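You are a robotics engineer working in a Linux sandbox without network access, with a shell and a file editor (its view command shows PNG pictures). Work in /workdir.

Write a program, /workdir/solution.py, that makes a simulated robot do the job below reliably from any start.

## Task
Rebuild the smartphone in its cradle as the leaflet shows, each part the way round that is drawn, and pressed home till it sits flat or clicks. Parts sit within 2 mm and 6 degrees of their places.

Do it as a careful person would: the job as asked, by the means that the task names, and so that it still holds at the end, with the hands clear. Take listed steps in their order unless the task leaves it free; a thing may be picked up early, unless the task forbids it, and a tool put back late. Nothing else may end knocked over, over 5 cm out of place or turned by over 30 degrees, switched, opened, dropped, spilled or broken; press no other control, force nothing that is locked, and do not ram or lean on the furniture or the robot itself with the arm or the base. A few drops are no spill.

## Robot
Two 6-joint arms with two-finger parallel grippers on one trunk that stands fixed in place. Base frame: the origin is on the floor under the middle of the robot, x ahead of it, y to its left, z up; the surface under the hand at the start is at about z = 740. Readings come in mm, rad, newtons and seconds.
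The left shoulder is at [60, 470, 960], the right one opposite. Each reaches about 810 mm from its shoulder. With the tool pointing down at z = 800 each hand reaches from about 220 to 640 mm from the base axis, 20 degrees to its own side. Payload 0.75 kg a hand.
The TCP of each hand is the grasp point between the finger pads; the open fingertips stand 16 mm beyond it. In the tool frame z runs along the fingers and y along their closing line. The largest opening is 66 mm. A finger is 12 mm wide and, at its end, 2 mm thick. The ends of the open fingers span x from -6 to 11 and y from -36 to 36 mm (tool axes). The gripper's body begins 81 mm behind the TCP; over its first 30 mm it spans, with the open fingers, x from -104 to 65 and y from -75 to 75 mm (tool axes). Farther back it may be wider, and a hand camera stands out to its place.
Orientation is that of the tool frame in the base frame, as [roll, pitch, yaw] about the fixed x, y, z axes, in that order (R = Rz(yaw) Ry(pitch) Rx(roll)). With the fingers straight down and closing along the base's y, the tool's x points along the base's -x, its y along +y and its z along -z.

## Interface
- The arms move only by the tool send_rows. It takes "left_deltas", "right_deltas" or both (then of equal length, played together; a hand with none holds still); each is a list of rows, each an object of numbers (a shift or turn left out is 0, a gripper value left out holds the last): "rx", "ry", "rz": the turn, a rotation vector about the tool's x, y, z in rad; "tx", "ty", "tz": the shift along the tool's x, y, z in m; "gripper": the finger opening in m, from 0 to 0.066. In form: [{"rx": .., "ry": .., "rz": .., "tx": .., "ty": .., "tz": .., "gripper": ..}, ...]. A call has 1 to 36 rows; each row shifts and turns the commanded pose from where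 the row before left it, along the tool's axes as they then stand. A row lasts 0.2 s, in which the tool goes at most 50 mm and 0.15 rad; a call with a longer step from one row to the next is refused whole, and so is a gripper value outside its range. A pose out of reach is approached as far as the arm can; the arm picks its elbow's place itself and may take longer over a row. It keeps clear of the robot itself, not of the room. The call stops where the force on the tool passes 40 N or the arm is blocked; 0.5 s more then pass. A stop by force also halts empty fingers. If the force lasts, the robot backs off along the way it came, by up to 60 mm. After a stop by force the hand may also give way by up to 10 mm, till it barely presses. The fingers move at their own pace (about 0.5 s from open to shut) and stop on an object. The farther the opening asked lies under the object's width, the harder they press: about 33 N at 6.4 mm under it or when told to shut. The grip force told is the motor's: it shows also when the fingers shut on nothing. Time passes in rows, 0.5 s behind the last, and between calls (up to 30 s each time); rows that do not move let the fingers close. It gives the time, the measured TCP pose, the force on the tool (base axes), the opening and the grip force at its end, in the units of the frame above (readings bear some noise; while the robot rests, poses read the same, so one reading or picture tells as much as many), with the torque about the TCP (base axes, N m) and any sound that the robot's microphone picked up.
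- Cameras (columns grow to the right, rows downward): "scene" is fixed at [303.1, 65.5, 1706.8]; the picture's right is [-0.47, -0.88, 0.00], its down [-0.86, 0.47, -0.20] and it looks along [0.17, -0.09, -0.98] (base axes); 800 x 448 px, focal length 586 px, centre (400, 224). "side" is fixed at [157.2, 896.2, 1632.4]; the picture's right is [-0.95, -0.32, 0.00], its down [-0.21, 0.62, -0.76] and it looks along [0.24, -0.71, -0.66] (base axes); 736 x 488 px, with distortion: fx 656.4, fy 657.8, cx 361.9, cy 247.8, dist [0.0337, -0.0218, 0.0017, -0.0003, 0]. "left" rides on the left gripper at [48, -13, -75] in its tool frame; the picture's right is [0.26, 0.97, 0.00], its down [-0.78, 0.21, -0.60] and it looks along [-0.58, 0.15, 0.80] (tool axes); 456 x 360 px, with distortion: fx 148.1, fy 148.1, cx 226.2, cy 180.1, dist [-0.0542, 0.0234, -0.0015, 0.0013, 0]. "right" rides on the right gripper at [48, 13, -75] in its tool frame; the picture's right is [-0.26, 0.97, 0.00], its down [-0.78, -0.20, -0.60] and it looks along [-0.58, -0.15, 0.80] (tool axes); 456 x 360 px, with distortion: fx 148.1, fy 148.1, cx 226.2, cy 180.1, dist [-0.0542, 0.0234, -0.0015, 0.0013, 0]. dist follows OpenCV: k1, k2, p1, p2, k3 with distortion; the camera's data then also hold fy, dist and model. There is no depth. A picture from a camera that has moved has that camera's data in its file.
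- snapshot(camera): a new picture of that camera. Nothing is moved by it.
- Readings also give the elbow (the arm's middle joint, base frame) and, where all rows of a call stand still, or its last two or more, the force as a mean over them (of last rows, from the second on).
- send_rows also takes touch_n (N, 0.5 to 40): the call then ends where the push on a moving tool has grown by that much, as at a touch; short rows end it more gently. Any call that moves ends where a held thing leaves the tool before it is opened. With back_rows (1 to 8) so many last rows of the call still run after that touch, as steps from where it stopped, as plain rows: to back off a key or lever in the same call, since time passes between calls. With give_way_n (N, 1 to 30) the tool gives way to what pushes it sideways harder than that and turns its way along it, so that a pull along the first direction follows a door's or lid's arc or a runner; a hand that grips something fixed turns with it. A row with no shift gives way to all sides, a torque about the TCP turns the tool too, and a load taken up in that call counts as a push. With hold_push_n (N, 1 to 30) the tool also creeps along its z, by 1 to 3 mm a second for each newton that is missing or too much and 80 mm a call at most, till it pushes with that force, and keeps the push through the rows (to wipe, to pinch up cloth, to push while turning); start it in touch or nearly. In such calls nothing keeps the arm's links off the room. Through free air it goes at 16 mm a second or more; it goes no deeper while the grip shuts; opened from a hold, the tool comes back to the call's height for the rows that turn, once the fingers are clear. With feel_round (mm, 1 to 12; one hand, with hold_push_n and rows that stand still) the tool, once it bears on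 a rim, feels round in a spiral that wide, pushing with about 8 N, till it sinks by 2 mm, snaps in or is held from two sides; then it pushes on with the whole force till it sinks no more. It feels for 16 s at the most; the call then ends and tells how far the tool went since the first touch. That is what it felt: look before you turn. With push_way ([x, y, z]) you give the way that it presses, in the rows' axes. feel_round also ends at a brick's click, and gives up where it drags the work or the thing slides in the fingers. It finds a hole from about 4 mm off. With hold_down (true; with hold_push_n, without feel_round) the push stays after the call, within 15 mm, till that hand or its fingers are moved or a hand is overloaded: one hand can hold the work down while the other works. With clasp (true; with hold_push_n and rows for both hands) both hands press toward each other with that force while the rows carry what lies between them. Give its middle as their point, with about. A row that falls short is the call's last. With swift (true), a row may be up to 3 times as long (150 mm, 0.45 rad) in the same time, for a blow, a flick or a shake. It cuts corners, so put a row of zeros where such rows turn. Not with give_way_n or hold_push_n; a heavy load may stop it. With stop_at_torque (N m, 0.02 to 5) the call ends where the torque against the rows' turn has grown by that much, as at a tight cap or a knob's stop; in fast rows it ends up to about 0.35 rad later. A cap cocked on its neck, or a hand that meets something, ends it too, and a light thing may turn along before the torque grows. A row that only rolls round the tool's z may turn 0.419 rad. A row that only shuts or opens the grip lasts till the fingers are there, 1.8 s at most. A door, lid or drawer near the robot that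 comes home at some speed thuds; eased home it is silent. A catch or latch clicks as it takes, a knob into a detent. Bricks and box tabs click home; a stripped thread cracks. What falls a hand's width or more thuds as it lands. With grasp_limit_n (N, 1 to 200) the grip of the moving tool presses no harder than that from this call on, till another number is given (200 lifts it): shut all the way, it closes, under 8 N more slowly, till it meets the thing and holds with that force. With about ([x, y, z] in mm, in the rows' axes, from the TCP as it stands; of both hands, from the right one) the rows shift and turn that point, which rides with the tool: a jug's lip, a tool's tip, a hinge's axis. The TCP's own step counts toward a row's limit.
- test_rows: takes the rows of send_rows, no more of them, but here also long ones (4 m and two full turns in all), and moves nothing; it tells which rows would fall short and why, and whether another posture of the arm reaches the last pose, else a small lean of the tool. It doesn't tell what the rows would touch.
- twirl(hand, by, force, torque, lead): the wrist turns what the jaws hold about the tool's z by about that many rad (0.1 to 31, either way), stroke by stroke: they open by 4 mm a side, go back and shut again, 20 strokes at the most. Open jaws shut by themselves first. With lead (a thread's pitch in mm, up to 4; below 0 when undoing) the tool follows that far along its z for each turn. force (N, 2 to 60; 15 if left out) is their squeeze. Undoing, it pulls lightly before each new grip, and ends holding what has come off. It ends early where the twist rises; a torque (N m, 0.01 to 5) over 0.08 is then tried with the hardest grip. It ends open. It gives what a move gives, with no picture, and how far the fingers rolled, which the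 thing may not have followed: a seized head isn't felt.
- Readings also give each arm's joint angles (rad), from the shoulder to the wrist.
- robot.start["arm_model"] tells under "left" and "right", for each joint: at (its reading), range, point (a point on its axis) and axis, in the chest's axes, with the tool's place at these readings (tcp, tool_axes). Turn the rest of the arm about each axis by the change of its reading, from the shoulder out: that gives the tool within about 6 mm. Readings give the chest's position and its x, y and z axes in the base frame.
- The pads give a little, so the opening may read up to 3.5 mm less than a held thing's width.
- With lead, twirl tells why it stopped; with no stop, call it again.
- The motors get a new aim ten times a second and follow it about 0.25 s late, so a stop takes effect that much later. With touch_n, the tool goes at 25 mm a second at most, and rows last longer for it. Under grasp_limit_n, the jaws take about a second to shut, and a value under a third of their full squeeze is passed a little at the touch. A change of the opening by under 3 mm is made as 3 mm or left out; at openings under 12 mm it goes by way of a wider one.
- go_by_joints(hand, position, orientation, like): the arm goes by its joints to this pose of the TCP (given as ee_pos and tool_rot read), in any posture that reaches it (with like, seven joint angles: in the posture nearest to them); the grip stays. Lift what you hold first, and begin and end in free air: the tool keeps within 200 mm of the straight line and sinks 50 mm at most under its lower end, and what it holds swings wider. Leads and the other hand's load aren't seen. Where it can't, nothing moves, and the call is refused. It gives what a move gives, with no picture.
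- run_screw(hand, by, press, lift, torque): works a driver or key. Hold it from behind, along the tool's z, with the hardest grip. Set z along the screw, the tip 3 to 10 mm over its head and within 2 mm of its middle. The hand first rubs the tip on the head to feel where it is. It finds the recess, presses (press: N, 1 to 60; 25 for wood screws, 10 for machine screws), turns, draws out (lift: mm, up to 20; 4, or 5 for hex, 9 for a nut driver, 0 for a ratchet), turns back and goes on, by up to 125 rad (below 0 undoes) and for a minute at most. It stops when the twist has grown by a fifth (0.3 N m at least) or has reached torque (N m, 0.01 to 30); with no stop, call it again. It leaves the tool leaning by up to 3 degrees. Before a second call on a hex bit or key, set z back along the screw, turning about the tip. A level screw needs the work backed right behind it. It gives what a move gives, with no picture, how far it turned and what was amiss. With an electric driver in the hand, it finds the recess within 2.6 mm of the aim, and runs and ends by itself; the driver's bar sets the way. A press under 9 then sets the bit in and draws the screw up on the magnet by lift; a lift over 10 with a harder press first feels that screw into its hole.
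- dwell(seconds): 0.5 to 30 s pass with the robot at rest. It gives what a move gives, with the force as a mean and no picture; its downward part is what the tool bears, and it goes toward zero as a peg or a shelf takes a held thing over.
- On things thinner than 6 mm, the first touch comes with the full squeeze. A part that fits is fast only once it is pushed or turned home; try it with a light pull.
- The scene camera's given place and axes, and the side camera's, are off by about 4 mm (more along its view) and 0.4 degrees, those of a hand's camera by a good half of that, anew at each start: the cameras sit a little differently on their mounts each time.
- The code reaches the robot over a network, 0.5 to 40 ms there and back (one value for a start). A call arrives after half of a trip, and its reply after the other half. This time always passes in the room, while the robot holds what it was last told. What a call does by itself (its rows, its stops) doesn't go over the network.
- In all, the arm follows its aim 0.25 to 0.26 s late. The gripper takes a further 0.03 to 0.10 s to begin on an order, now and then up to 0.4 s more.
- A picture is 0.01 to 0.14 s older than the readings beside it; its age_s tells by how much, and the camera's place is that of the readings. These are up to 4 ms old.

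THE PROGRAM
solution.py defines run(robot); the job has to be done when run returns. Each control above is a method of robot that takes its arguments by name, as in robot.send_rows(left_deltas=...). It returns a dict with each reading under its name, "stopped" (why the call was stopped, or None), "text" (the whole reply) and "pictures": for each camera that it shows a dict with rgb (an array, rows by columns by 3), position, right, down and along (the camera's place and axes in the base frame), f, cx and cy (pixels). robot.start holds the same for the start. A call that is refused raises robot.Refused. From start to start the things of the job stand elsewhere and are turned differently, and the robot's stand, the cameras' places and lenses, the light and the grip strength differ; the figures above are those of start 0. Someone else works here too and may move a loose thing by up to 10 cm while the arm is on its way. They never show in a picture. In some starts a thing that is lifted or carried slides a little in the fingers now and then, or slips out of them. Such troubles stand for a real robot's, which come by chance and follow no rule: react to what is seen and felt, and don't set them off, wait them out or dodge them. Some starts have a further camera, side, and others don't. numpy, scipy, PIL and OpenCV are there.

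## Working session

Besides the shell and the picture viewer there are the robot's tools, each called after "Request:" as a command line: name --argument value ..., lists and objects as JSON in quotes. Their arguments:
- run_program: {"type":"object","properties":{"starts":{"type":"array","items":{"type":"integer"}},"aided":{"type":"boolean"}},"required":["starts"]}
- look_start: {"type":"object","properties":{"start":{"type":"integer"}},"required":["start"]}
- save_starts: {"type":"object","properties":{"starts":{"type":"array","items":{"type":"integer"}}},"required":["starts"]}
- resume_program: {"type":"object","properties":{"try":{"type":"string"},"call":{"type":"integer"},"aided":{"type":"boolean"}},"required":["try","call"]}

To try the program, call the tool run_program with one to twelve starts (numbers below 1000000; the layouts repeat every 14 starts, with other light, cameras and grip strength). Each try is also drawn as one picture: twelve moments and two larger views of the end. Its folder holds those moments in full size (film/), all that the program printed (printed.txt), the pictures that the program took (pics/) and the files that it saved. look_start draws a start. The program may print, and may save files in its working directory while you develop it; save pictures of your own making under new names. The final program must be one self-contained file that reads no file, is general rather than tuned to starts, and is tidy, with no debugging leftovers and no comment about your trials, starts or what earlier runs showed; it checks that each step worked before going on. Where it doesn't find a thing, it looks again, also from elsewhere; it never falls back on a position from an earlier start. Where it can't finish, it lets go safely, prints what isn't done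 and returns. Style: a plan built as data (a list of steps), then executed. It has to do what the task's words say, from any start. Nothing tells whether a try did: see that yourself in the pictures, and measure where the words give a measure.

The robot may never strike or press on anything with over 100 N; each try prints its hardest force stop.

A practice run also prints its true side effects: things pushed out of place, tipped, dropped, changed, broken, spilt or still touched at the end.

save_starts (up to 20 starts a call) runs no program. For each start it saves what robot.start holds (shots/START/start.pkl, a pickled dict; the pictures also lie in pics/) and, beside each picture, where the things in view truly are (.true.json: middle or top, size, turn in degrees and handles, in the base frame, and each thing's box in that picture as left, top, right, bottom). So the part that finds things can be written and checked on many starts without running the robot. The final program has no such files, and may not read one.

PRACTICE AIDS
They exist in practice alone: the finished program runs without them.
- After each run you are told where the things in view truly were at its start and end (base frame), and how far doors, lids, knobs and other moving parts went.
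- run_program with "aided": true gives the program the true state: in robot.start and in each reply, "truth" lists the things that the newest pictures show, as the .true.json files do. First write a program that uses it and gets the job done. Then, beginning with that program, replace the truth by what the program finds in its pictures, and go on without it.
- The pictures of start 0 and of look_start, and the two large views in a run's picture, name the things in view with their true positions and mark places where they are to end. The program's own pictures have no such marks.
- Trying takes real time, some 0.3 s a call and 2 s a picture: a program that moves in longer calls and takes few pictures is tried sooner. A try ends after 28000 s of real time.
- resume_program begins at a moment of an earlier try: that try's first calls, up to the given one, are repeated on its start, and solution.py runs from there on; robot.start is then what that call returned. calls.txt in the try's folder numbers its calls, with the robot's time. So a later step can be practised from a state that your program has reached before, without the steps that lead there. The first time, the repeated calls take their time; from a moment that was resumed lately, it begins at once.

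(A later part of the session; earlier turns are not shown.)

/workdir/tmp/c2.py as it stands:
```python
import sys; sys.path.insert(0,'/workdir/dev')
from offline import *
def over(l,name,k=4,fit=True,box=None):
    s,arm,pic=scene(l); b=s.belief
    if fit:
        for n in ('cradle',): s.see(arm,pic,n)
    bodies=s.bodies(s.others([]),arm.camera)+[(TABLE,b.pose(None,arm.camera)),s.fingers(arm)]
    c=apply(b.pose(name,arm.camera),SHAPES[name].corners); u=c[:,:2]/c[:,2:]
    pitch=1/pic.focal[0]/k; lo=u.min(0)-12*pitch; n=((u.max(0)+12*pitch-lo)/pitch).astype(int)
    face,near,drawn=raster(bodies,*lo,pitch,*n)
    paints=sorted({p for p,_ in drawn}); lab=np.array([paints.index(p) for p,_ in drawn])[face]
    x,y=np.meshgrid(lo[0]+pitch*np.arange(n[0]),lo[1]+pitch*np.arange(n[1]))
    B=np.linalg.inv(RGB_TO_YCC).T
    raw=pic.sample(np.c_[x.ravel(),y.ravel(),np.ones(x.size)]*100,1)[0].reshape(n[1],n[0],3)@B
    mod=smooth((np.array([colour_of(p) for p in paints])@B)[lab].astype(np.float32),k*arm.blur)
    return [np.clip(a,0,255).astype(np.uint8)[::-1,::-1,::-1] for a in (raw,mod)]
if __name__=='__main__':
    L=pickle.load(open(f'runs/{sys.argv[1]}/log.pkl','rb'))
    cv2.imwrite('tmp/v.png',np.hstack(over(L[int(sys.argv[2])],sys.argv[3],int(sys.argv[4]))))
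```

```bash
cd /workdir && cat src/d_arm.py src/e_sight.py src/z_debug.py
```

```text
# ------------------------------------------------------------------------------------------------ belief

class Belief:
    """A Kalman filter over the arms' joint offsets and the poses of things, each relative to its parent."""

    def __init__(self):
        self.local, self.parent, self.slot, self.readings = {}, {}, {}, {}
        self.cov = np.zeros((0, 0))

    def put(self, name, parent, value, sigma):
        if name not in self.slot:
            self.slot[name] = slice(len(self.cov), len(self.cov) + 6)
            self.cov = np.pad(self.cov, (0, 6))
        self.local[name], self.parent[name] = value, parent
        self.cov[self.slot[name]] = self.cov[:, self.slot[name]] = 0
        self.loosen(name, sigma)

    def loosen(self, name, sigma):
        self.cov[self.slot[name], self.slot[name]] += np.diag(np.square(sigma))

    def fade(self, name, keep, sigma):
        self.local[name] = twist(keep * untwist(self.local[name]))
        self.cov[self.slot[name]] *= keep
        self.cov[:, self.slot[name]] *= keep
        self.loosen(name, sigma * np.sqrt(1 - keep ** 2))

    def locate(self, name, seen_from=None):
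        """A pose, and how it changes with the state, in its own axes."""
        T, J = np.eye(4), np.zeros((6, len(self.cov)))
        if name is not None:
            local, own = self.local[name], np.eye(6)
            if name in self.readings:
                remainder, angles = self.readings[name]
                local, own = forward(angles + self.local[name])
                local = remainder @ local
            T, J = self.locate(self.parent[name])
            T, J = T @ local, adjoint(inv(local)) @ J
            J[:, self.slot[name]] += own
        if seen_from is not None:
            origin, K = self.locate(seen_from)
            T = inv(origin) @ T
            J = J - adjoint(inv(T)) @ K
        return T, J

    def pose(self, name, seen_from=None):
        return self.locate(name, seen_from)[0]

    def hand_over(self, name, parent, sigma):
        T, J = self.locate(name, parent)
        self.cov[self.slot[name]] = J @ self.cov
        self.cov[:, self.slot[name]] = self.cov @ J.T
        self.local[name], self.parent[name] = T, parent
        self.loosen(name, sigma)

    def learn(self, J, prior, shift, information):
        """Takes in that the quantity J, expected within the covariance prior, is best estimated as shift."""
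        gain = self.cov @ J.T @ np.linalg.inv(prior)
        step = gain @ shift
        self.cov -= gain @ (prior - np.linalg.inv(np.linalg.inv(prior) + information)) @ gain.T
        self.cov = (self.cov + self.cov.T) / 2
        for name, slot in self.slot.items():
            self.local[name] = self.local[name] + step[slot] if name in self.readings else self.local[name] @ twist(step[slot])

    def family(self, name, without=()):
        children = [child for child, parent in self.parent.items() if parent == name and child not in without]
        return [name] + [member for child in children for member in self.family(child, without)]


# ------------------------------------------------------------------------------------------------ arms

SIDE = {'left': 1, 'right': -1}
SHOULDER = {hand: np.array([60., 470. * side, 960.]) for hand, side in SIDE.items()}
LINKS = [(0, 0, 0), (0, 0, 0), (59.55, 0, 300), (300, 0, 0), (0, 0, 0), (0, 0, 0)]
AXES = np.eye(3)[[2, 1, 1, 0, 1, 0]]
WRIST_TO_TOOL = pose_of([[0, 0, 1], [0, 1, 0], [-1, 0, 0]], (199.7, 0, 0))
JOINT_STOPS = np.array([(-3.05, -1.8, .25, -3.05, -1.8, -3.04), (3.05, 1.215, 3.1, 3.05, 2.19, 3.04)])
WORKING_RANGE = np.array([(-2.5, -1.5, .5, -2.2, .2, -2.9), (2.5, 1.175, 2.7, 2.2, 2.05, 2.9)])
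FRICTION = np.array([7, 16, 11, 4, 4, 5]) * 1e-3
STIFFNESS = np.array([75, 200, 170, 23, 28, 10]) * 1e3
LEVERS = spread(1, 1, 200, 200)
WOBBLE = spread(.5, .5, .005, .005)
TIP = np.array([3.5, 0, 16.6])
HAND_OUTLINE = np.array([(x, side * y, z) for x, y, z in ((-104, 35, -96), (65, 40, -81), (0, 75, -81), (3.5, 36, 16.6))
                         for side in (-1, 1)])


def forward(angles):
    """The tool's pose from the shoulder at these joint angles, and its Jacobian in the tool's own axes."""
    T, points, axes = np.eye(4), [], []
    for angle, axis, link in zip(angles - (0, 0, np.pi / 2, 0, 0, 0), AXES, LINKS):
        T = T @ pose_of(turn(axis * angle), link)
        points.append(T[:3, 3])
        axes.append(T[:3, :3] @ axis)
    T = T @ WRIST_TO_TOOL
    return T, np.hstack([np.cross(axes, T[:3, 3] - points) @ T[:3, :3], axes @ T[:3, :3]]).T


def backward(T):
    """Joint angles (elbow up, wrist bent down) for a tool pose; out of reach, the elbow comes out too straight."""
    wrist = T @ inv(WRIST_TO_TOOL)
    x, y, z = wrist[:3, 3]
    upper, fore, crook = np.hypot(*LINKS[2][::2]), LINKS[3][0], np.arctan2(*LINKS[2][::2])
    bend = np.arccos(np.clip((x * x + y * y + z * z - upper ** 2 - fore ** 2) / (2 * upper * fore), -1, 1))
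    waist = np.arctan2(y, x)
    shoulder = np.arctan2(np.hypot(x, y), z) - np.arctan2(fore * np.sin(bend), upper + fore * np.cos(bend)) - crook
    R = (turn([0, 0, waist]) @ turn([0, shoulder + bend + crook - np.pi / 2, 0])).T @ wrist[:3, :3]
    return np.array([waist, shoulder, bend + crook,
                     np.arctan2(R[1, 0], -R[2, 0]), np.arccos(np.clip(R[0, 0], -1, 1)), np.arctan2(R[0, 1], R[0, 2])])


def tip_jacobian(angles):
    tool, J = forward(angles)
    return tool[:3, :3] @ (adjoint(pose_of(None, -TIP)) @ J)[:3]


def leaning(heading, lean, height=0.):
    """The tool's pose when the fingers point toward heading, lean from the plumb line and end at this height."""
    R = turn([0, 0, heading]) @ turn([0, -lean, 0]) @ np.diag([1., -1, -1])
    point = TIP - (5 * np.clip(lean / .4, -1, 1), 0, 0)
    lowest = min(R[2] @ (TIP + (x, 0, 0) - point) for x in (-6, 6))
    return pose_of(R, (0, 0, height - lowest) - R @ point)


def row_between(A, B):
    step = untwist(inv(A) @ B) * (1e-3, 1e-3, 1e-3, 1, 1, 1)
    return dict(zip(('tx', 'ty', 'tz', 'rx', 'ry', 'rz'), map(float, step)))


class Dropped(Exception):
    pass


class Arm:
    """Leads one soft arm by the aims of its joints, allowing for their friction and for the sag it has met."""

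    def __init__(self, robot, belief, hand):
        self.robot, self.belief, self.hand = robot, belief, hand
        self.base, self.joints, self.tool, self.camera = (f'{hand} {what}' for what in ('base', 'joints', 'tool', 'camera'))
        self.sag, self.read, self.blur, self.clicks, self.holding = spread(0, 3, 0, 0), None, .7, 0, 0.
        belief.put(self.base, None, pose_of(None, SHOULDER[hand]), spread(5, .5, .0005, .001))
        belief.put(self.joints, self.base, np.zeros(6), [.012, .008, .008, .05, .05, .05])
        belief.put(self.tool, self.joints, np.eye(4), WOBBLE)
        self.take(robot.start)
        self.aim = self.angles
        mount = inv(self.read) @ Picture(robot.start['pictures'][hand]).pose
        belief.put(self.camera, self.tool, mount, spread(2.2, 2.2, .006, .006))

    def take(self, reply):
        """Takes in the readings of a reply."""
        def told(what):
            return np.array(reply[f'{self.hand}_{what}'], float)

        read = pose_of(Rotation.from_euler('xyz', told('tool_rot')).as_matrix(), told('ee_pos'))
        if self.read is not None:
            moved = untwist(inv(self.read) @ read) * LEVERS
            self.belief.fade(self.tool, np.exp(-np.linalg.norm(moved) / 200), WOBBLE)
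        mirror = np.array([-1, 1, 1, -1, 1, -1]) if self.hand == 'left' else 1
        self.read, self.angles, self.opening = read, told('joint angles')[[0, 1, 3, 4, 5, 6]] * mirror, float(told('grip_width'))
        self.belief.readings[self.joints] = pose_of(None, -SHOULDER[self.hand]) @ read @ inv(forward(self.angles)[0]), self.angles
        self.clicks += any(word in str(reply.get('heard')) for word in ('snap', 'click'))
        self.force, self.time, self.reply = told('wrist_force'), reply['time_s'], {k: v for k, v in reply.items() if k not in ('pictures', 'truth', 'arm_model')}  #D
        news = [l for l in reply['text'].split('\n') if l and not l.startswith(('left_', 'right_', 'time_s', 'chest', 'truth')) and 'joints allow' not in l and 'stops so far' not in l]  #D
        if news and reply is not self.robot.start: note('NEWS', self.time, news)  #D

    def pose(self):
        return self.belief.pose(self.tool)

    def tip(self):
        return apply(self.pose(), TIP)

    def angles_for(self, T):
        """The joint readings at which the tool truly has this pose."""
        local = self.belief.local
        return backward(inv(local[self.base]) @ T @ inv(local[self.tool])) - local[self.joints]

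    def pose_at(self, angles):
        local = self.belief.local
        return local[self.base] @ forward(angles + local[self.joints])[0] @ local[self.tool]

    def reaches(self, T, spare=0.):
        angles = self.angles_for(T)
        return bool(np.all((angles > WORKING_RANGE[0] + spare) & (angles < WORKING_RANGE[1] - spare)))

    def works_at(self, T, spare=0.):
        """Tells whether the hand can come down onto a pose from above."""
        return self.reaches(T, spare) and self.reaches(raised(T, 40), spare)

    def call(self, rows, **options):
        reply = self.robot.send_rows(**{self.hand + '_deltas': rows}, **options)
        self.take(reply)
        ran = not reply['stopped'] and 'out of reach' not in reply['text']
        if not ran:
            self.aim = self.angles
        if self.holding and ('left the tool' in reply['text'] or self.opening < self.holding - 3):
            self.holding = 0.
            raise Dropped
        return ran

    def send(self, aims, opening=None, rest=1, pace=1., **options):
        """Leads the joints' aim through these angles; tells whether all of it ran."""
        legs = []
        for aim in np.clip(aims, *JOINT_STOPS):
            start, count, excess = legs[-1][1] if legs else self.aim, 1, 1
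            while excess >= 1:
                count = int(np.ceil(count * excess))
                stops = [start + (aim - start) * i / count for i in range(count + 1)]
                poses = [forward(angles)[0] for angles in stops]
                steps = np.array([untwist(inv(A) @ B) for A, B in zip(poses, poses[1:])]).reshape(-1, 2, 3)
                excess = (np.linalg.norm(steps, axis=2) / (48, .145)).max() / pace
            legs += zip(map(row_between, poses, poses[1:]), stops[1:])
        if opening is not None:
            legs[0][0]['gripper'] = float(np.clip(opening / 1000, 0, .066))
        legs += [({}, legs[-1][1])] * rest
        for first in range(0, len(legs), 36):
            rows, stops = zip(*legs[first:first + 36])
            self.aim = stops[-1]
            if not self.call(list(rows), **options):
                return False
        return True

    def through(self, path):
        """The aims that lead the joints through these angles against their weight and friction."""
        def against_sag(angles):
            T, J = forward(angles)
            J = np.vstack([T[:3, :3] @ J[:3], T[:3, :3] @ J[3:]]) * LEVERS[:, None]
            return np.linalg.solve(J.T @ J + 100 * np.eye(6), J.T @ (self.sag * LEVERS))

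        return [now + against_sag(now) + FRICTION * np.clip((now - before) / .004, -1, 1)
                for before, now in zip([self.angles] + path, path)]

    def bracing(self, force):
        """What the aims must lie ahead of the joints for the fingertips to push with this force."""
        return np.dot(force, tip_jacobian(self.angles)) / STIFFNESS

    def lead(self, T, force):
        """Leads the tool a short way to a pose while the fingertips push with a force."""
        step = self.angles_for(T) - self.angles
        self.send([aim + self.bracing(force) for aim in self.through([self.angles + step * share for share in (.3, .7, 1)])], rest=2)

    def open(self, to, rest=2):
        self.holding = 0.
        self.send([self.aim], to, rest)

    def shut(self, force):
        self.send([self.aim], 0, rest=7, grasp_limit_n=force)

    def rise(self, by, **options):
        T = self.pose()
        self.send(self.through([self.angles_for(raised(T, by * share)) for share in (.15, .4, 1)]), **options)

    def way_to(self, T, ceiling, load=()):
        """Joint angles that lead up, over and down to a pose, with the hand and its load above a height in between."""
        outline = np.vstack([HAND_OUTLINE, *load])

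        def lifted(pose):
            return self.angles_for(raised(pose, max(ceiling - apply(pose, outline)[:, 2].min(), 0)))

        first, last = lifted(self.pose()), lifted(T)
        count = int(np.abs(last - first).max() / .27) + 1
        return [lifted(self.pose_at(first + (last - first) * i / count)) for i in range(count + 1)]

    def run_in(self, T, rise=8., way=(), learn=1., **options):
        """Comes down onto a pose with every joint turning its set way, so that friction holds each back alike each time.

        Returns by how much the fingertips missed it."""
        goal = self.angles_for(T)
        J, wrist = tip_jacobian(goal), np.array([.016 * np.sign(goal[3]), .016, .012])
        run = np.r_[np.linalg.solve(J[:, :3], (0, 0, -rise) - J[:, 3:] @ wrist), wrist]
        ran = self.send(self.through([*way] + [goal - share * run for share in (1, .7, .35, 0)]), **options)
        miss = apply(T, TIP) - self.tip()
        if ran and self.reaches(T, -.03):
            share = learn if len(way) or np.linalg.norm(miss) < 3.5 else learn / 2
            (A, _), (B, _) = forward(self.angles), forward(goal)
            error = np.r_[B[:3, 3] - A[:3, 3], untwist(B @ inv(A))[3:]]
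            self.sag = np.clip(self.sag + share * error, -15 / LEVERS, 15 / LEVERS)
        note(f'   run t={self.time} miss', miss, T[:3, :3] @ untwist(inv(self.pose()) @ T)[3:] * 1e3, 'F', self.force, 'sag', (self.sag * (1, 1, 1, 1e3, 1e3, 1e3)).round(), 'q', self.angles, level=2)  #D
        return miss

    def settle(self, T, aside, height, rise=8., tries=10):
        """Runs in till the fingertips are within these distances of a pose, allowing a little more each time."""
        for i in range(tries):
            miss = self.run_in(T, rise, learn=.4 if i else .7) / (1 + .08 * i)
            if np.hypot(*miss[:2]) < aside and abs(miss[2]) < height:
                return True
        return False
# ------------------------------------------------------------------------------------------------ sight

WORK_DEPTH = 690.


def tones(colours):
    """Colours in terms in which a change of the light is a mere shift."""
    bright = np.maximum(colours[..., :1], 0)
    return np.concatenate([.5 * np.log((bright + 30) / 200), 2 * colours[..., 1:] / (bright + 50)], -1)


class Sight:
    """Measures and finds things in the pictures of the hand cameras."""

    def __init__(self, robot, belief):
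        self.robot, self.belief = robot, belief

    def bodies(self, names, seen_from=None):
        return [(SHAPES[name], self.belief.pose(name, seen_from)) for name in names]

    def others(self, but):
        return [name for name in self.belief.local if name in SHAPES and name not in but]

    def fingers(self, arm):
        return finger_shape(arm.opening), self.belief.pose(arm.tool, arm.camera)

    def picture(self, arm):
        taken = self.robot.snapshot(camera=arm.hand)['pictures'][arm.hand]
        log_picture(self, arm, taken)  #D
        return Picture(taken, arm.blur)

    def match(self, arm, picture, name, without=()):
        """Fits a thing, with what lies on it, to a picture."""
        T, J = self.belief.locate(name, arm.camera)
        prior = J @ self.belief.cov @ J.T + np.diag(np.square(spread(.06, .1, .001, .001)))
        names = [] if name == arm.tool else self.belief.family(name, without)
        still = self.bodies(self.others(names), arm.camera) + [(TABLE, self.belief.pose(None, arm.camera))]
        moving, still = (self.bodies(names, arm.camera), still + [self.fingers(arm)]) if names else ([self.fingers(arm)], still)
        size = np.abs(moving[0][0].corners[:, :2]).max()
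        doubt = np.sqrt(np.diag(prior) @ np.square([1, 1, .3, .3 * size, .3 * size, size])) * picture.focal[0] / np.linalg.norm(T[:3, 3])
        steps = [step for step, limit in ((6, 6), (3, 2.5), (1.7, 1)) if doubt > limit and size > 6 * step] + [1, 1]
        shift, information, template = align(picture, moving, still, T, prior, steps)
        return template, (J, prior, shift, information)

    def accept(self, arm, name, template, finding):
        likeness, support = template.likeness(), template.support()
        log_match(arm, name, template, finding, likeness, support)  #D
        if likeness < .62 or support < (.45 if name in PARTS else .3):
            return False
        self.belief.learn(*finding)
        if likeness > .8:
            arm.blur = float(np.sqrt(np.clip(arm.blur ** 2 + template.softer, .3, 2.5)))
        return True

    def see(self, arm, picture, name, without=()):
        """Tells whether a thing shows where it is believed to be, and takes in its exact pose if so."""
        return self.accept(arm, name, *self.match(arm, picture, name, without))

    def relief(self, x, y, half, pitch, but):
        """A function that gives the height of the known things under points, for a square around (x, y)."""
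        bodies = [(TABLE, np.eye(4))] + self.bodies(self.others(but))
        heights = from_above(bodies, x, y, half, pitch)[2]

        def height_under(points):
            cells = np.clip(np.round((np.asarray(points)[..., :2] - (x, y)) / pitch).astype(int) + len(heights) // 2, 0, len(heights) - 1)
            return heights[cells[..., 1], cells[..., 0]]
        return height_under

    def candidates(self, arm, picture, name, centre, radius, yaws, count):
        """Level poses around centre at which the picture is more like the thing's top view than like the known things."""
        family = self.belief.family(name)
        bodies, camera = self.bodies(family, name), self.belief.pose(arm.camera)
        corners = np.vstack([apply(T, shape.corners) for shape, T in bodies])
        extent, plane = np.hypot(*corners[:, :2].T).max(), centre[2] + .6 * corners[:, 2].max()
        pitch = max(extent / 45, .8 * (camera[2, 3] - plane) / picture.focal[0])
        half = extent + 6 * pitch
        paints, known, _ = from_above([(TABLE, np.eye(4))] + self.bodies(self.others(family)), *centre[:2], radius + half, pitch)
        steps = (np.arange(len(known)) - len(known) // 2) * pitch
        x, y = np.meshgrid(steps + centre[0], steps + centre[1])
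        points = apply(inv(camera), np.c_[x.ravel(), y.ravel(), np.full(x.size, plane)])
        colours, inside = picture.sample(points, 1)
        hidden = grow(raster([self.fingers(arm)], -2, -2, .02, 200, 200)[0] > 0, 2)
        cells = np.clip(np.round((points[:, :2] / np.maximum(points[:, 2:], 1) + 2) / .02), 0, 199).astype(int)
        inside = (inside & ~hidden[cells[:, 1], cells[:, 0]]).reshape(x.shape) & (paints != UNKNOWN)[known] & (x < WORK_DEPTH)
        image, behind = tones(colours).reshape(*x.shape, 3), tones(np.array([colour_of(paint) for paint in paints]))[known]
        for limit in (.18, .12, .08):
            plain = inside & np.isin(paints, ('table', 'mat'))[known] & (np.linalg.norm((image - behind)[..., 1:], axis=2) < limit)
            image -= np.median((image - behind)[plain], axis=0) if plain.any() else 0

        def misfit(tone):
            return np.float32(np.minimum(np.square(image - tone).sum(2) / .08, 1) * inside)

        def mean_under(layer, mask, weights=1):
            return cv2.matchTemplate(np.float32(layer), np.float32(mask * weights / mask.sum()), cv2.TM_CCORR)

        strange, scores = misfit(behind), []
        gains = {paint: strange - misfit(tones(colour_of(paint))) for shape, _ in bodies for paint in set(shape.paints) & set(PAINTS)}
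        for yaw in yaws:
            paints, pattern, _ = from_above([(shape, flat(yaw=yaw) @ T) for shape, T in bodies], 0, 0, half, pitch)
            body = (paints != UNKNOWN)[pattern]
            core, ring = ~grow(~body, 1), grow(body, 5) & ~grow(body, 3)
            drawn = smooth(np.float32(tones(np.array([colour_of(paint) for paint in paints]))[pattern]), .7)
            drawn -= drawn[core].mean(0)
            colours = sum(mean_under(gains[paint], body, pattern == number) for number, paint in enumerate(paints) if paint in gains)
            common = sum(mean_under(image[..., i], core, drawn[..., i]) for i in range(3))
            variance = mean_under(np.square(image).sum(2), core) - sum(mean_under(image[..., i], core) ** 2 for i in range(3))
            markings = 2 * common / (variance + np.square(drawn[core]).sum(1).mean() + .001) * mean_under(inside, core) ** 3
            scores.append(colours + markings - .7 * mean_under(np.where(inside, strange, .3), ring))
        scores, found = np.array(scores), []
        for _ in range(count):
            which, row, column = np.unravel_index(scores.argmax(), scores.shape)
            found.append(flat(*(centre[:2] + (np.array([column, row]) - scores.shape[1] // 2) * pitch), centre[2], yaws[which]))
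            note('     rough %.3f' % scores.max(), found[-1][:2, 3], np.degrees(yaws[which]).round(), level=3)  #D
            for layer, yaw in zip(scores, yaws):
                if np.cos(yaw - yaws[which]) > .7 or len(found) > 2:
                    cv2.circle(layer, (column, row), 8, -9, -1)
        return found

    def search(self, arm, picture, name, centre, radius, yaws, sigma):
        """Looks for a thing around a point; takes in the best match, or else leaves the belief as it is."""
        belief, loose = self.belief, name in PARTS
        before = dict(belief.local), dict(belief.parent), belief.cov.copy()
        poses = self.candidates(arm, picture, name, np.array(centre, float), radius, yaws, 8)
        if loose:
            poses = self.resting(arm, name, poses, centre, radius)
        results = []
        for pose in poses:
            belief.put(name, None, pose, sigma)
            template, finding = self.match(arm, picture, name)
            results.append((template.likeness() + template.support(), pose, template, finding))
            note('   candidate', name, pose[:3, 3], np.degrees(yaw_of(pose)).round(), '%.2f %.2f' % (template.likeness(), template.support()), level=2)  #D
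            if results[-1][0] > 1.5:
                break
        if results:
            _, pose, template, finding = max(results, key=lambda result: result[0])
            belief.put(name, None, pose, sigma)
            if template.support() > .45 and self.accept(arm, name, template, finding):
                belief.loosen(name, sigma / 2)
                self.see(arm, picture, name)
                return True
        belief.local, belief.parent, belief.cov = before
        return False

    def resting(self, arm, name, poses, centre, radius):
        """Moves poses along the line of sight onto what lies under them, and leaves out those that other parts take up."""
        (length, width, height), eye = PARTS[name].size, self.belief.pose(arm.camera)[:3, 3]
        height_under = self.relief(*centre[:2], radius + 100, 2, self.belief.family(name))
        kept = []
        for pose in poses:
            z = np.median(height_under(apply(pose, at_height(np.vstack([rect(length * s, width * s) for s in (.1, .3, .5)]), 0))))
            x, y, _ = eye + (pose[:3, 3] - eye) * (eye[2] - z - .6 * height) / (eye[2] - pose[2, 3] - .6 * height)
            taken = [other for other in self.others([name, FRAME, 'main board']) if other in PARTS
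                     and np.hypot(*(self.belief.pose(other)[:2, 3] - (x, y))) < 7]
            if z > TABLE_Z - 5 and not taken:
                kept.append(flat(x, y, z, yaw_of(pose)))
        return kept
# ---- development harness
import traceback, io
LOG, PANELS, VERBOSE, TRACE = [], [], 1, open('trace.txt', 'w') if os.path.basename(os.getcwd()) not in ('workdir', 'src') else io.StringIO()
def note(*a, level=1):
    print(*a, file=TRACE, flush=True)
    if level <= VERBOSE: print(*a)
def log_picture(sight, arm, taken):
    b = sight.belief
    LOG.append(dict(tag=str(arm.time), cam=arm.hand, pic=taken, read=arm.reply, opening=arm.opening, blur=arm.blur, parents=dict(b.parent),
                    poses={n: b.pose(n, arm.camera) for n in b.local}, world=b.pose(arm.camera)))
    note(f'  picture {len(LOG) - 1} t={arm.time}', level=2)
def panel(tpl, scale):
    if tpl.empty: return np.zeros((20, 60, 3), np.uint8)
    B = np.linalg.inv(RGB_TO_YCC).T; h, w = tpl.size
    x, y = np.meshgrid(tpl.low[0] + tpl.pitch * np.arange(w), tpl.low[1] + tpl.pitch * np.arange(h))
    raw = tpl.picture.sample(np.c_[x.ravel(), y.ravel(), np.ones(h * w)] * 100, 1)[0].reshape(h, w, 3) @ B
    mod = tpl.palette[tpl.label] @ B; mod[tpl.at] = tpl.model @ B
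    return np.hstack([cv2.resize(np.clip(a, 0, 255).astype(np.uint8)[::-1, ::-1, ::-1], None, fx=scale, fy=scale, interpolation=cv2.INTER_CUBIC) for a in (raw, mod)])
def log_match(arm, name, tpl, finding, likeness, support):
    import dbg
    J, prior, shift, information = finding
    note(f'   see {arm.hand[0]} {name:15s} like {likeness:.2f} sup {support:.2f} shift', shift[:3], (shift[3:] * 1e3).round(), 'chi %.1f' % np.sqrt(shift @ np.linalg.solve(prior, shift)), 'blur %.2f' % arm.blur,
         level=1 if likeness < .6 or support < .35 else 2)
    if name in PARTS and (max(tpl.size) < 130 or name in ('back cover',) or likeness < .6) or likeness < .6:
        PANELS.append(dbg.label(panel(tpl, 1 if max(tpl.size) > 130 else 2), f'{len(LOG) - 1} {name[:6]} {likeness:.2f} {support:.2f}'))
class Counted:
    def __init__(self, robot, count=0): self._robot, self.count, self.start, self.Refused, self.truth = robot, count, robot.start, robot.Refused, None
    def __getattr__(self, name):
        def call(**k):
            self.count += 1
            r = getattr(self._robot, name)(**k)
            if r.get('truth'): self.truth = r['truth']
            return r
        return call
def checkpoint(job, tag):
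    robot = job.robot
    state = dict(belief=vars(job.belief), arms=[{k: v for k, v in vars(a).items() if k not in ('robot', 'belief')} for a in job.arms],
                 job={k: v for k, v in vars(job).items() if k not in ('robot', 'belief', 'arms', 'sight')}, count=robot.count)
    pickle.dump(state, open(f'ck_{robot.count}.pkl', 'wb'))
    told = ''
    for t in robot.truth or []:
        if t['name'].replace('flat ', '').startswith(tag.partition(' ')[2]): told = f"truth {t['centre']} yaw {t['yaw']} tilt {t['tilt']} {t['foot_top_z']}"
    note('CK', robot.count, tag, 't=%.0f' % max(a.time for a in job.arms), told, level=1 if tag.startswith(('held', 'placed')) else 0)
    if tag == STOP: raise KeyboardInterrupt
def restore(robot, path):
    state = pickle.load(open(path, 'rb'))
    job = Job.__new__(Job); job.robot = Counted(robot, state['count']); job.belief = Belief(); vars(job.belief).update(state['belief']); vars(job).update(state['job'])
    job.arms = []
    for d in state['arms']:
        a = Arm.__new__(Arm); vars(a).update(d, robot=job.robot, belief=job.belief); job.arms.append(a)
    job.sight = Sight(job.robot, job.belief)
    return job
def experiment(job):
    for job.step in range(getattr(job, 'step', 0), len(PLAN)):
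        action, *names = PLAN[job.step]
        if action is Job.survey and 'module mat' in job.belief.local: continue
        action(job, *names)
        if action is Job.survey:
            for n in ('cradle', *MATS, 'back cover'): note(n, untwist(job.belief.pose(n)) * (1, 1, 1, 57.3, 57.3, 57.3), level=1)
            checkpoint(job, 'survey')
    job.withdraw()
    note('FINISHED', level=-1)
RESUME = STOP = None
def run(robot):
    import dbg
    t0 = time.process_time()
    job = restore(robot, RESUME) if RESUME else Job(Counted(robot))
    try: experiment(job)
    except KeyboardInterrupt: pass
    except Exception: note(traceback.format_exc()[-700:], level=-1)
    finally:
        pickle.dump(LOG, open('log.pkl', 'wb'))
        for i in range(0, len(PANELS), 40): cv2.imwrite(f'fits{i // 40}.png', dbg.sheet(PANELS[i:i + 40]))
        note('END calls', job.robot.count, 'pictures', len(LOG), 'cpu %.0f' % (time.process_time() - t0), level=-1)
```

```bash
cd /workdir; ls runs/037_start20; cat tmp/raw.py; cat tmp/c5.py
```

```text
calls.txt
ck_10.pkl
ck_106.pkl
ck_127.pkl
ck_144.pkl
ck_161.pkl
ck_173.pkl
ck_192.pkl
ck_21.pkl
ck_210.pkl
ck_225.pkl
ck_231.pkl
ck_242.pkl
ck_292.pkl
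ck_304.pkl
ck_324.pkl
ck_336.pkl
ck_37.pkl
ck_374.pkl
ck_395.pkl
ck_411.pkl
ck_425.pkl
ck_431.pkl
ck_442.pkl
ck_466.pkl
ck_481.pkl
ck_497.pkl
ck_51.pkl
ck_515.pkl
ck_528.pkl
ck_534.pkl
ck_546.pkl
ck_564.pkl
ck_583.pkl
ck_599.pkl
ck_616.pkl
ck_653.pkl
ck_663.pkl
ck_685.pkl
ck_691.pkl
ck_703.pkl
ck_72.pkl
ck_722.pkl
ck_738.pkl
ck_749.pkl
ck_769.pkl
ck_787.pkl
ck_802.pkl
ck_808.pkl
ck_820.pkl
ck_845.pkl
ck_899.pkl
ck_94.pkl
film
film.png
fits0.png
fits1.png
fits2.png
fits3.png
fits4.png
fits5.png
fits6.png
log.pkl
pics
printed.txt
solution.py
trace.txt
import sys,pickle; sys.path.insert(0,'/workdir/dev')
import cv2,numpy as np,dbg
# raw.py RUN scale i j k ...  (pictures turned so that +x is up when the hand heads ahead)
L=pickle.load(open(f'/workdir/runs/{sys.argv[1]}/log.pkl','rb')); k=float(sys.argv[2])
ims=[dbg.label(cv2.resize(np.ascontiguousarray(L[int(i)]['pic']['rgb'][:240,80:380,::-1]),None,fx=k,fy=k,interpolation=cv2.INTER_CUBIC),f"{i} {L[int(i)]['cam'][0]} {L[int(i)]['tag']}") for i in sys.argv[3:]]
cv2.imwrite('/workdir/tmp/v.png',dbg.sheet(ims,1850))
import sys; sys.path.insert(0,'/workdir/dev'); sys.path.insert(0,'/workdir/tmp')
from c2 import *
import dbg
# c5.py k run:i:name ...
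ims=[]; cache={}
for a in sys.argv[2:]:
    run,i,n=a.split(':'); L=cache.setdefault(run,None) or pickle.load(open(f'runs/{run}/log.pkl','rb')); cache[run]=L
    ims.append(dbg.label(np.hstack(over(L[int(i)],n,int(sys.argv[1]),fit=False)),a[4:]))
cv2.imwrite('tmp/v.png',dbg.sheet(ims,1800))
```

```bash
cd /workdir && grep -n "charging socket" runs/037_start20/trace.txt | cut -c1-200 | head -50
```

```text
683:LEG charging socket right cost 0.5 heading 90 lean 36 tilt [0. 0.]
687:   see r charging socket like 0.90 sup 0.76 shift [-0.15  0.3   0.02] [-0. -0. -3.] chi 0.7 blur 0.74
688:   OFFSET charging socket [  42.68 -233.4    -9.37   -1.18    2.47 -174.56]
692:   see r charging socket like 0.94 sup 0.74 shift [-0.08 -0.11  0.03] [ 0. -0.  0.] chi 0.7 blur 0.71
693:   OFFSET charging socket [  42.62 -233.45   -9.36   -1.18    2.52 -174.06]
708:CK 395 held charging socket t=611 truth [532.0, -195.0, 782.0] yaw -99.0 tilt 1 [779.0, 785.0]
713:   see r charging socket like 0.81 sup 0.67 shift [-0.02  0.54 -0.25] [ -6.  -7. -24.] chi 0.7 blur 0.73
714:   OFFSET charging socket [ -0.75  -2.65  17.48 -15.72  -4.97 -24.2 ]
719:   see r charging socket like 0.77 sup 0.66 shift [ 0.1   0.1  -0.13] [ 14. -19.  -2.] chi 0.4 blur 0.76
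720:   OFFSET charging socket [  0.32  -1.34  10.41   9.2  -18.98  -5.55]
723:  HOVER charging socket 0 lift 0.0 [0.48 0.32 2.31] [-0.  0.  2.]
729:   see l charging socket like 0.90 sup 0.68 shift [-0.07 -0.3  -0.01] [-7.  9. 13.] chi 0.4 blur 0.56
734:   see l charging socket like 0.95 sup 0.77 shift [-0.11  0.19  1.21] [ 7. 12. 19.] chi 1.6 blur 0.55
739:   see l charging socket like 0.96 sup 0.72 shift [ 0.07 -0.07  0.07] [-8. -4. -4.] chi 0.7 blur 0.57
740:  INSPECT charging socket 3 [-0.16 -0.16  1.19 -7.17 16.43 27.82] misfit [0.41 1.38]
741:CK 411 placed charging socket t=640 truth [488.0, 39.0, 766.0] yaw -88.0 tilt 0 [763.0, 769.0]
749:  PRESSED charging socket 17 True
754:   see l charging socket like 0.89 sup 0.71 shift [-0.29 -0.33 -0.14] [-8. 18. 14.] chi 0.5 blur 0.56
759:   see l charging socket like 0.95 sup 0.75 shift [-0.08  0.03  0.4 ] [-6. 13. 10.] chi 0.7 blur 0.55
764:   see l charging socket like 0.97 sup 0.75 shift [ 0.17 -0.03 -0.08] [-4. -5. -3.] chi 0.8 blur 0.57
765:  INSPECT charging socket 3 [ -0.24  -0.34   0.13 -17.86  25.07  21.96] misfit [0.54 0.48]
766:CK 425 done charging socket t=660 truth [488.0, 39.0, 765.0] yaw -89.0 tilt 0 [762.0, 767.0]
```

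```bash
cd /workdir && grep -n -E "^CK|NEWS|INSPECT|PRESSED|LEG|DRAWN|HOVER" runs/037_start20/trace.txt | sed -n '60,140p' | cut -c1-190
```

```text
683:LEG charging socket right cost 0.5 heading 90 lean 36 tilt [0. 0.]
708:CK 395 held charging socket t=611 truth [532.0, -195.0, 782.0] yaw -99.0 tilt 1 [779.0, 785.0]
723:  HOVER charging socket 0 lift 0.0 [0.48 0.32 2.31] [-0.  0.  2.]
740:  INSPECT charging socket 3 [-0.16 -0.16  1.19 -7.17 16.43 27.82] misfit [0.41 1.38]
741:CK 411 placed charging socket t=640 truth [488.0, 39.0, 766.0] yaw -88.0 tilt 0 [763.0, 769.0]
747:NEWS 649.5 ['heard: snap']
749:  PRESSED charging socket 17 True
765:  INSPECT charging socket 3 [ -0.24  -0.34   0.13 -17.86  25.07  21.96] misfit [0.54 0.48]
766:CK 425 done charging socket t=660 truth [488.0, 39.0, 765.0] yaw -89.0 tilt 0 [762.0, 767.0]
785:  INSPECT vibration unit 3 [-0.04 -0.25 -0.34  2.47 -2.75 23.3 ] misfit [ 0.44 -0.31]
786:  INSPECT loudspeaker 3 [ -0.37  -0.43   0.02 -18.16  16.38  -7.85] misfit [0.51 0.36]
787:CK 431 done vibration unit t=667 truth [488.0, 24.0, 765.0] yaw -90.0 tilt 0 [762.0, 767.0]
788:CK 431 done loudspeaker t=667 truth [488.0, 60.0, 765.0] yaw -90.0 tilt 0 [762.0, 767.0]
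789:LEG main board left cost 0.0 heading 0 lean 28 tilt [0. 0.]
806:CK 442 held main board t=684 truth [405.0, 213.0, 785.0] yaw -101.0 tilt 1 [782.0, 787.0]
833:  DRAWN main board True corner [-0.06 -0.18 -0.65] [-29. -55.  -9.] worst [-0.51  0.04]
850:  INSPECT main board 3 [ 0.26 -0.02 -0.03  6.2  12.3   6.62] misfit [0.43 0.28]
851:CK 466 placed main board t=716 truth [571.0, 45.0, 764.0] yaw -89.0 tilt 0 [762.0, 766.0]
852:CK 466 done main board t=716 truth [571.0, 45.0, 764.0] yaw -89.0 tilt 0 [762.0, 766.0]
853:LEG card reader right cost 9.5 heading 0 lean 28 to [400.   0.   0.]
873:CK 481 held card reader t=741 truth [472.0, -218.0, 782.0] yaw -100.0 tilt 3 [780.0, 784.0]
882:LEG card reader left cost 3.5 heading 0 lean 36 tilt [0. 0.]
897:CK 497 held card reader t=767 truth [401.0, 7.0, 766.0] yaw -92.0 tilt 0 [764.0, 767.0]
918:  HOVER card reader 2 lift 0.0 [0.06 0.22 2.51] [1. 1. 1.]
938:  INSPECT card reader 3 [-0.37  0.08  1.22  7.44  9.82 10.73] misfit [0.46 1.35]
939:CK 515 placed card reader t=791 truth [571.0, 32.0, 767.0] yaw -89.0 tilt 0 [766.0, 769.0]
944:NEWS 799.6 ['heard: snap']
946:  PRESSED card reader 7 True
965:  INSPECT card reader 3 [-0.1   0.24  0.22 -1.54 12.81  8.21] misfit [0.3  0.32]
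966:CK 528 done card reader t=810 truth [571.0, 31.0, 766.0] yaw -90.0 tilt 0 [764.0, 767.0]
982:  INSPECT main board 3 [-0.07 -0.28  0.15  2.12 13.02 -2.28] misfit [0.3  0.36]
983:CK 534 done main board t=818 truth [571.0, 45.0, 764.0] yaw -90.0 tilt 0 [762.0, 766.0]
984:LEG chip shield right cost 6.0 heading 0 lean 28 to [400.   0.   0.]
1001:CK 546 held chip shield t=837 truth [483.0, -149.0, 786.0] yaw -100.0 tilt 19 [781.0, 791.0]
1010:LEG chip shield left cost 0.0 heading 0 lean 28 tilt [0. 0.]
1027:CK 564 held chip shield t=867 truth [401.0, 8.0, 767.0] yaw -91.0 tilt 1 [765.0, 768.0]
1049:  HOVER chip shield 3 lift 0.0 [-0.68  0.04  2.99] [-1.  4. -0.]
1069:  INSPECT chip shield 3 [  0.03  -0.15   0.89 -27.37   3.2   -0.84] misfit [0.16 1.25]
1070:CK 583 placed chip shield t=892 truth [571.0, 57.0, 768.0] yaw -91.0 tilt 3 [766.0, 770.0]
1078:NEWS 904.5 ['heard: snap']
1080:  PRESSED chip shield 12 True
1099:  INSPECT chip shield 3 [ -0.     0.15  -0.37 -26.14 -31.07   9.8 ] misfit [0.25 0.22]
1100:CK 599 done chip shield t=914 truth [571.0, 56.0, 766.0] yaw -92.0 tilt 2 [764.0, 768.0]
1116:  INSPECT main board 3 [ -1.01  -0.54   0.99 -33.49 -13.96 -42.73] misfit [2.16 2.05]
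1117:LEG main board left cost 0.5 heading 0 lean 28 tilt [0. 0.]
1136:CK 616 held main board t=939 truth [571.0, 44.0, 790.0] yaw -91.0 tilt 3 [787.0, 794.0]
1161:  DRAWN main board True corner [-0.48  0.06  0.89] [ -9. -14. -32.] worst [-2.11  0.85]
1182:  DRAWN main board True corner [-0.37  0.14  0.38] [-15. -25. -12.] worst [-0.94  0.46]
1199:  INSPECT main board 3 [ 0.23 -0.28  0.06  4.6  10.08  3.7 ] misfit [0.33 0.3 ]
1200:CK 653 placed main board t=988 truth [571.0, 45.0, 764.0] yaw -90.0 tilt 0 [762.0, 766.0]
1201:CK 653 done main board t=988 truth [571.0, 45.0, 764.0] yaw -90.0 tilt 0 [762.0, 766.0]
1202:LEG battery left cost 0.0 heading -90 lean 28 tilt [0. 0.]
1217:CK 663 held battery t=1007 truth [425.0, 304.0, 786.0] yaw -101.0 tilt 1 [782.0, 789.0]
1241:  DRAWN battery True corner [-0.27 -0.23  0.12] [  7. -38.   0.] worst [-0.27 -0.2 ]
1243:NEWS 1029.3 ['heard: pop']
1259:  INSPECT battery 3 [ 0.3  -0.49  0.22 -0.99  7.25  2.34] misfit [0.55 0.45]
1260:CK 685 placed battery t=1048 truth [529.0, 45.0, 765.0] yaw -90.0 tilt 0 [762.0, 767.0]
1261:CK 685 done battery t=1048 truth [529.0, 45.0, 765.0] yaw -90.0 tilt 0 [762.0, 767.0]
1280:  INSPECT vibration unit 3 [ -0.23  -0.65  -0.86 -12.61  -2.5   14.83] misfit [ 0.77 -0.77]
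1281:  INSPECT loudspeaker 3 [ -0.14  -0.08  -0.68 -18.06  27.34 -11.33] misfit [ 0.27 -0.23]
1282:CK 691 done vibration unit t=1055 truth [488.0, 23.0, 765.0] yaw -90.0 tilt 0 [762.0, 767.0]
1283:CK 691 done loudspeaker t=1055 truth [488.0, 61.0, 765.0] yaw -90.0 tilt 0 [762.0, 767.0]
1284:LEG speaker cover right cost 4.1 heading 0 lean 36 tilt [0. 4.]
1301:CK 703 held speaker cover t=1074 truth [414.0, -218.0, 784.0] yaw -100.0 tilt 2 [782.0, 786.0]
1320:  HOVER speaker cover 2 lift 0.0 [-0.15  0.    1.8 ] [ 0.  1. -8.]
1338:  INSPECT speaker cover 3 [  0.37  -0.35   0.38 -21.96 109.44  -1.57] misfit [0.43 1.97]
1339:CK 722 placed speaker cover t=1104 truth [488.0, 45.0, 770.0] yaw -90.0 tilt 0 [769.0, 770.0]
1347:NEWS 1116.7 ['heard: snap']
1349:  PRESSED speaker cover 22 True
1365:  INSPECT speaker cover 3 [-0.08 -0.2  -0.37 -4.25 36.43  9.23] misfit [0.34 0.07]
1366:CK 738 done speaker cover t=1127 truth [488.0, 46.0, 769.0] yaw -90.0 tilt 0 [768.0, 770.0]
1367:LEG board cover right cost 6.5 heading 0 lean 28 to [400.   0.   0.]
1383:CK 749 held board cover t=1145 truth [427.0, -130.0, 780.0] yaw -100.0 tilt 1 [779.0, 782.0]
1392:LEG board cover left cost 0.5 heading 0 lean 36 tilt [0. 0.]
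1410:CK 769 held board cover t=1176 truth [401.0, 8.0, 764.0] yaw -89.0 tilt 1 [762.0, 765.0]
1429:  HOVER board cover 2 lift 0.0 [-0.33 -0.42  2.03] [-3.  2.  2.]
1446:  INSPECT board cover 3 [ 0.55  0.    1.06 16.94  1.68  6.8 ] misfit [0.74 1.54]
1447:CK 787 placed board cover t=1200 truth [571.0, 46.0, 770.0] yaw -90.0 tilt 1 [769.0, 771.0]
1454:NEWS 1210.9 ['heard: snap']
1456:NEWS 1213.2 ['heard: pop']
1457:  PRESSED board cover 22 True
```

```bash
cd /workdir && ls runs/037_start20/film runs/037_start20/pics | head -30; tail -5 runs/037_start20/calls.txt | cut -c1-300; tail -30 runs/037_start20/printed.txt | cut -c1-250
```

```text
runs/037_start20/film:
00_0s.png
01_51s.png
02_87s.png
03_141s.png
04_224s.png
05_310s.png
06_475s.png
07_630s.png
08_778s.png
09_961s.png
10_1124s.png
11_1360s.png

runs/037_start20/pics:
000_left.json
000_left.png
000_right.json
000_right.png
000_scene.json
000_scene.png
000_side.json
000_side.png
005_left.json
005_left.png
007_left.json
007_left.png
010_left.json
010_left.png
014_right.json
896 1354.5 s send_rows
897 1354.5 s snapshot
898 1357.3 s send_rows
899 1357.3 s snapshot
900 1360.2 s send_rows
FINISHED
END calls 900 pictures 197 cpu 88
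```

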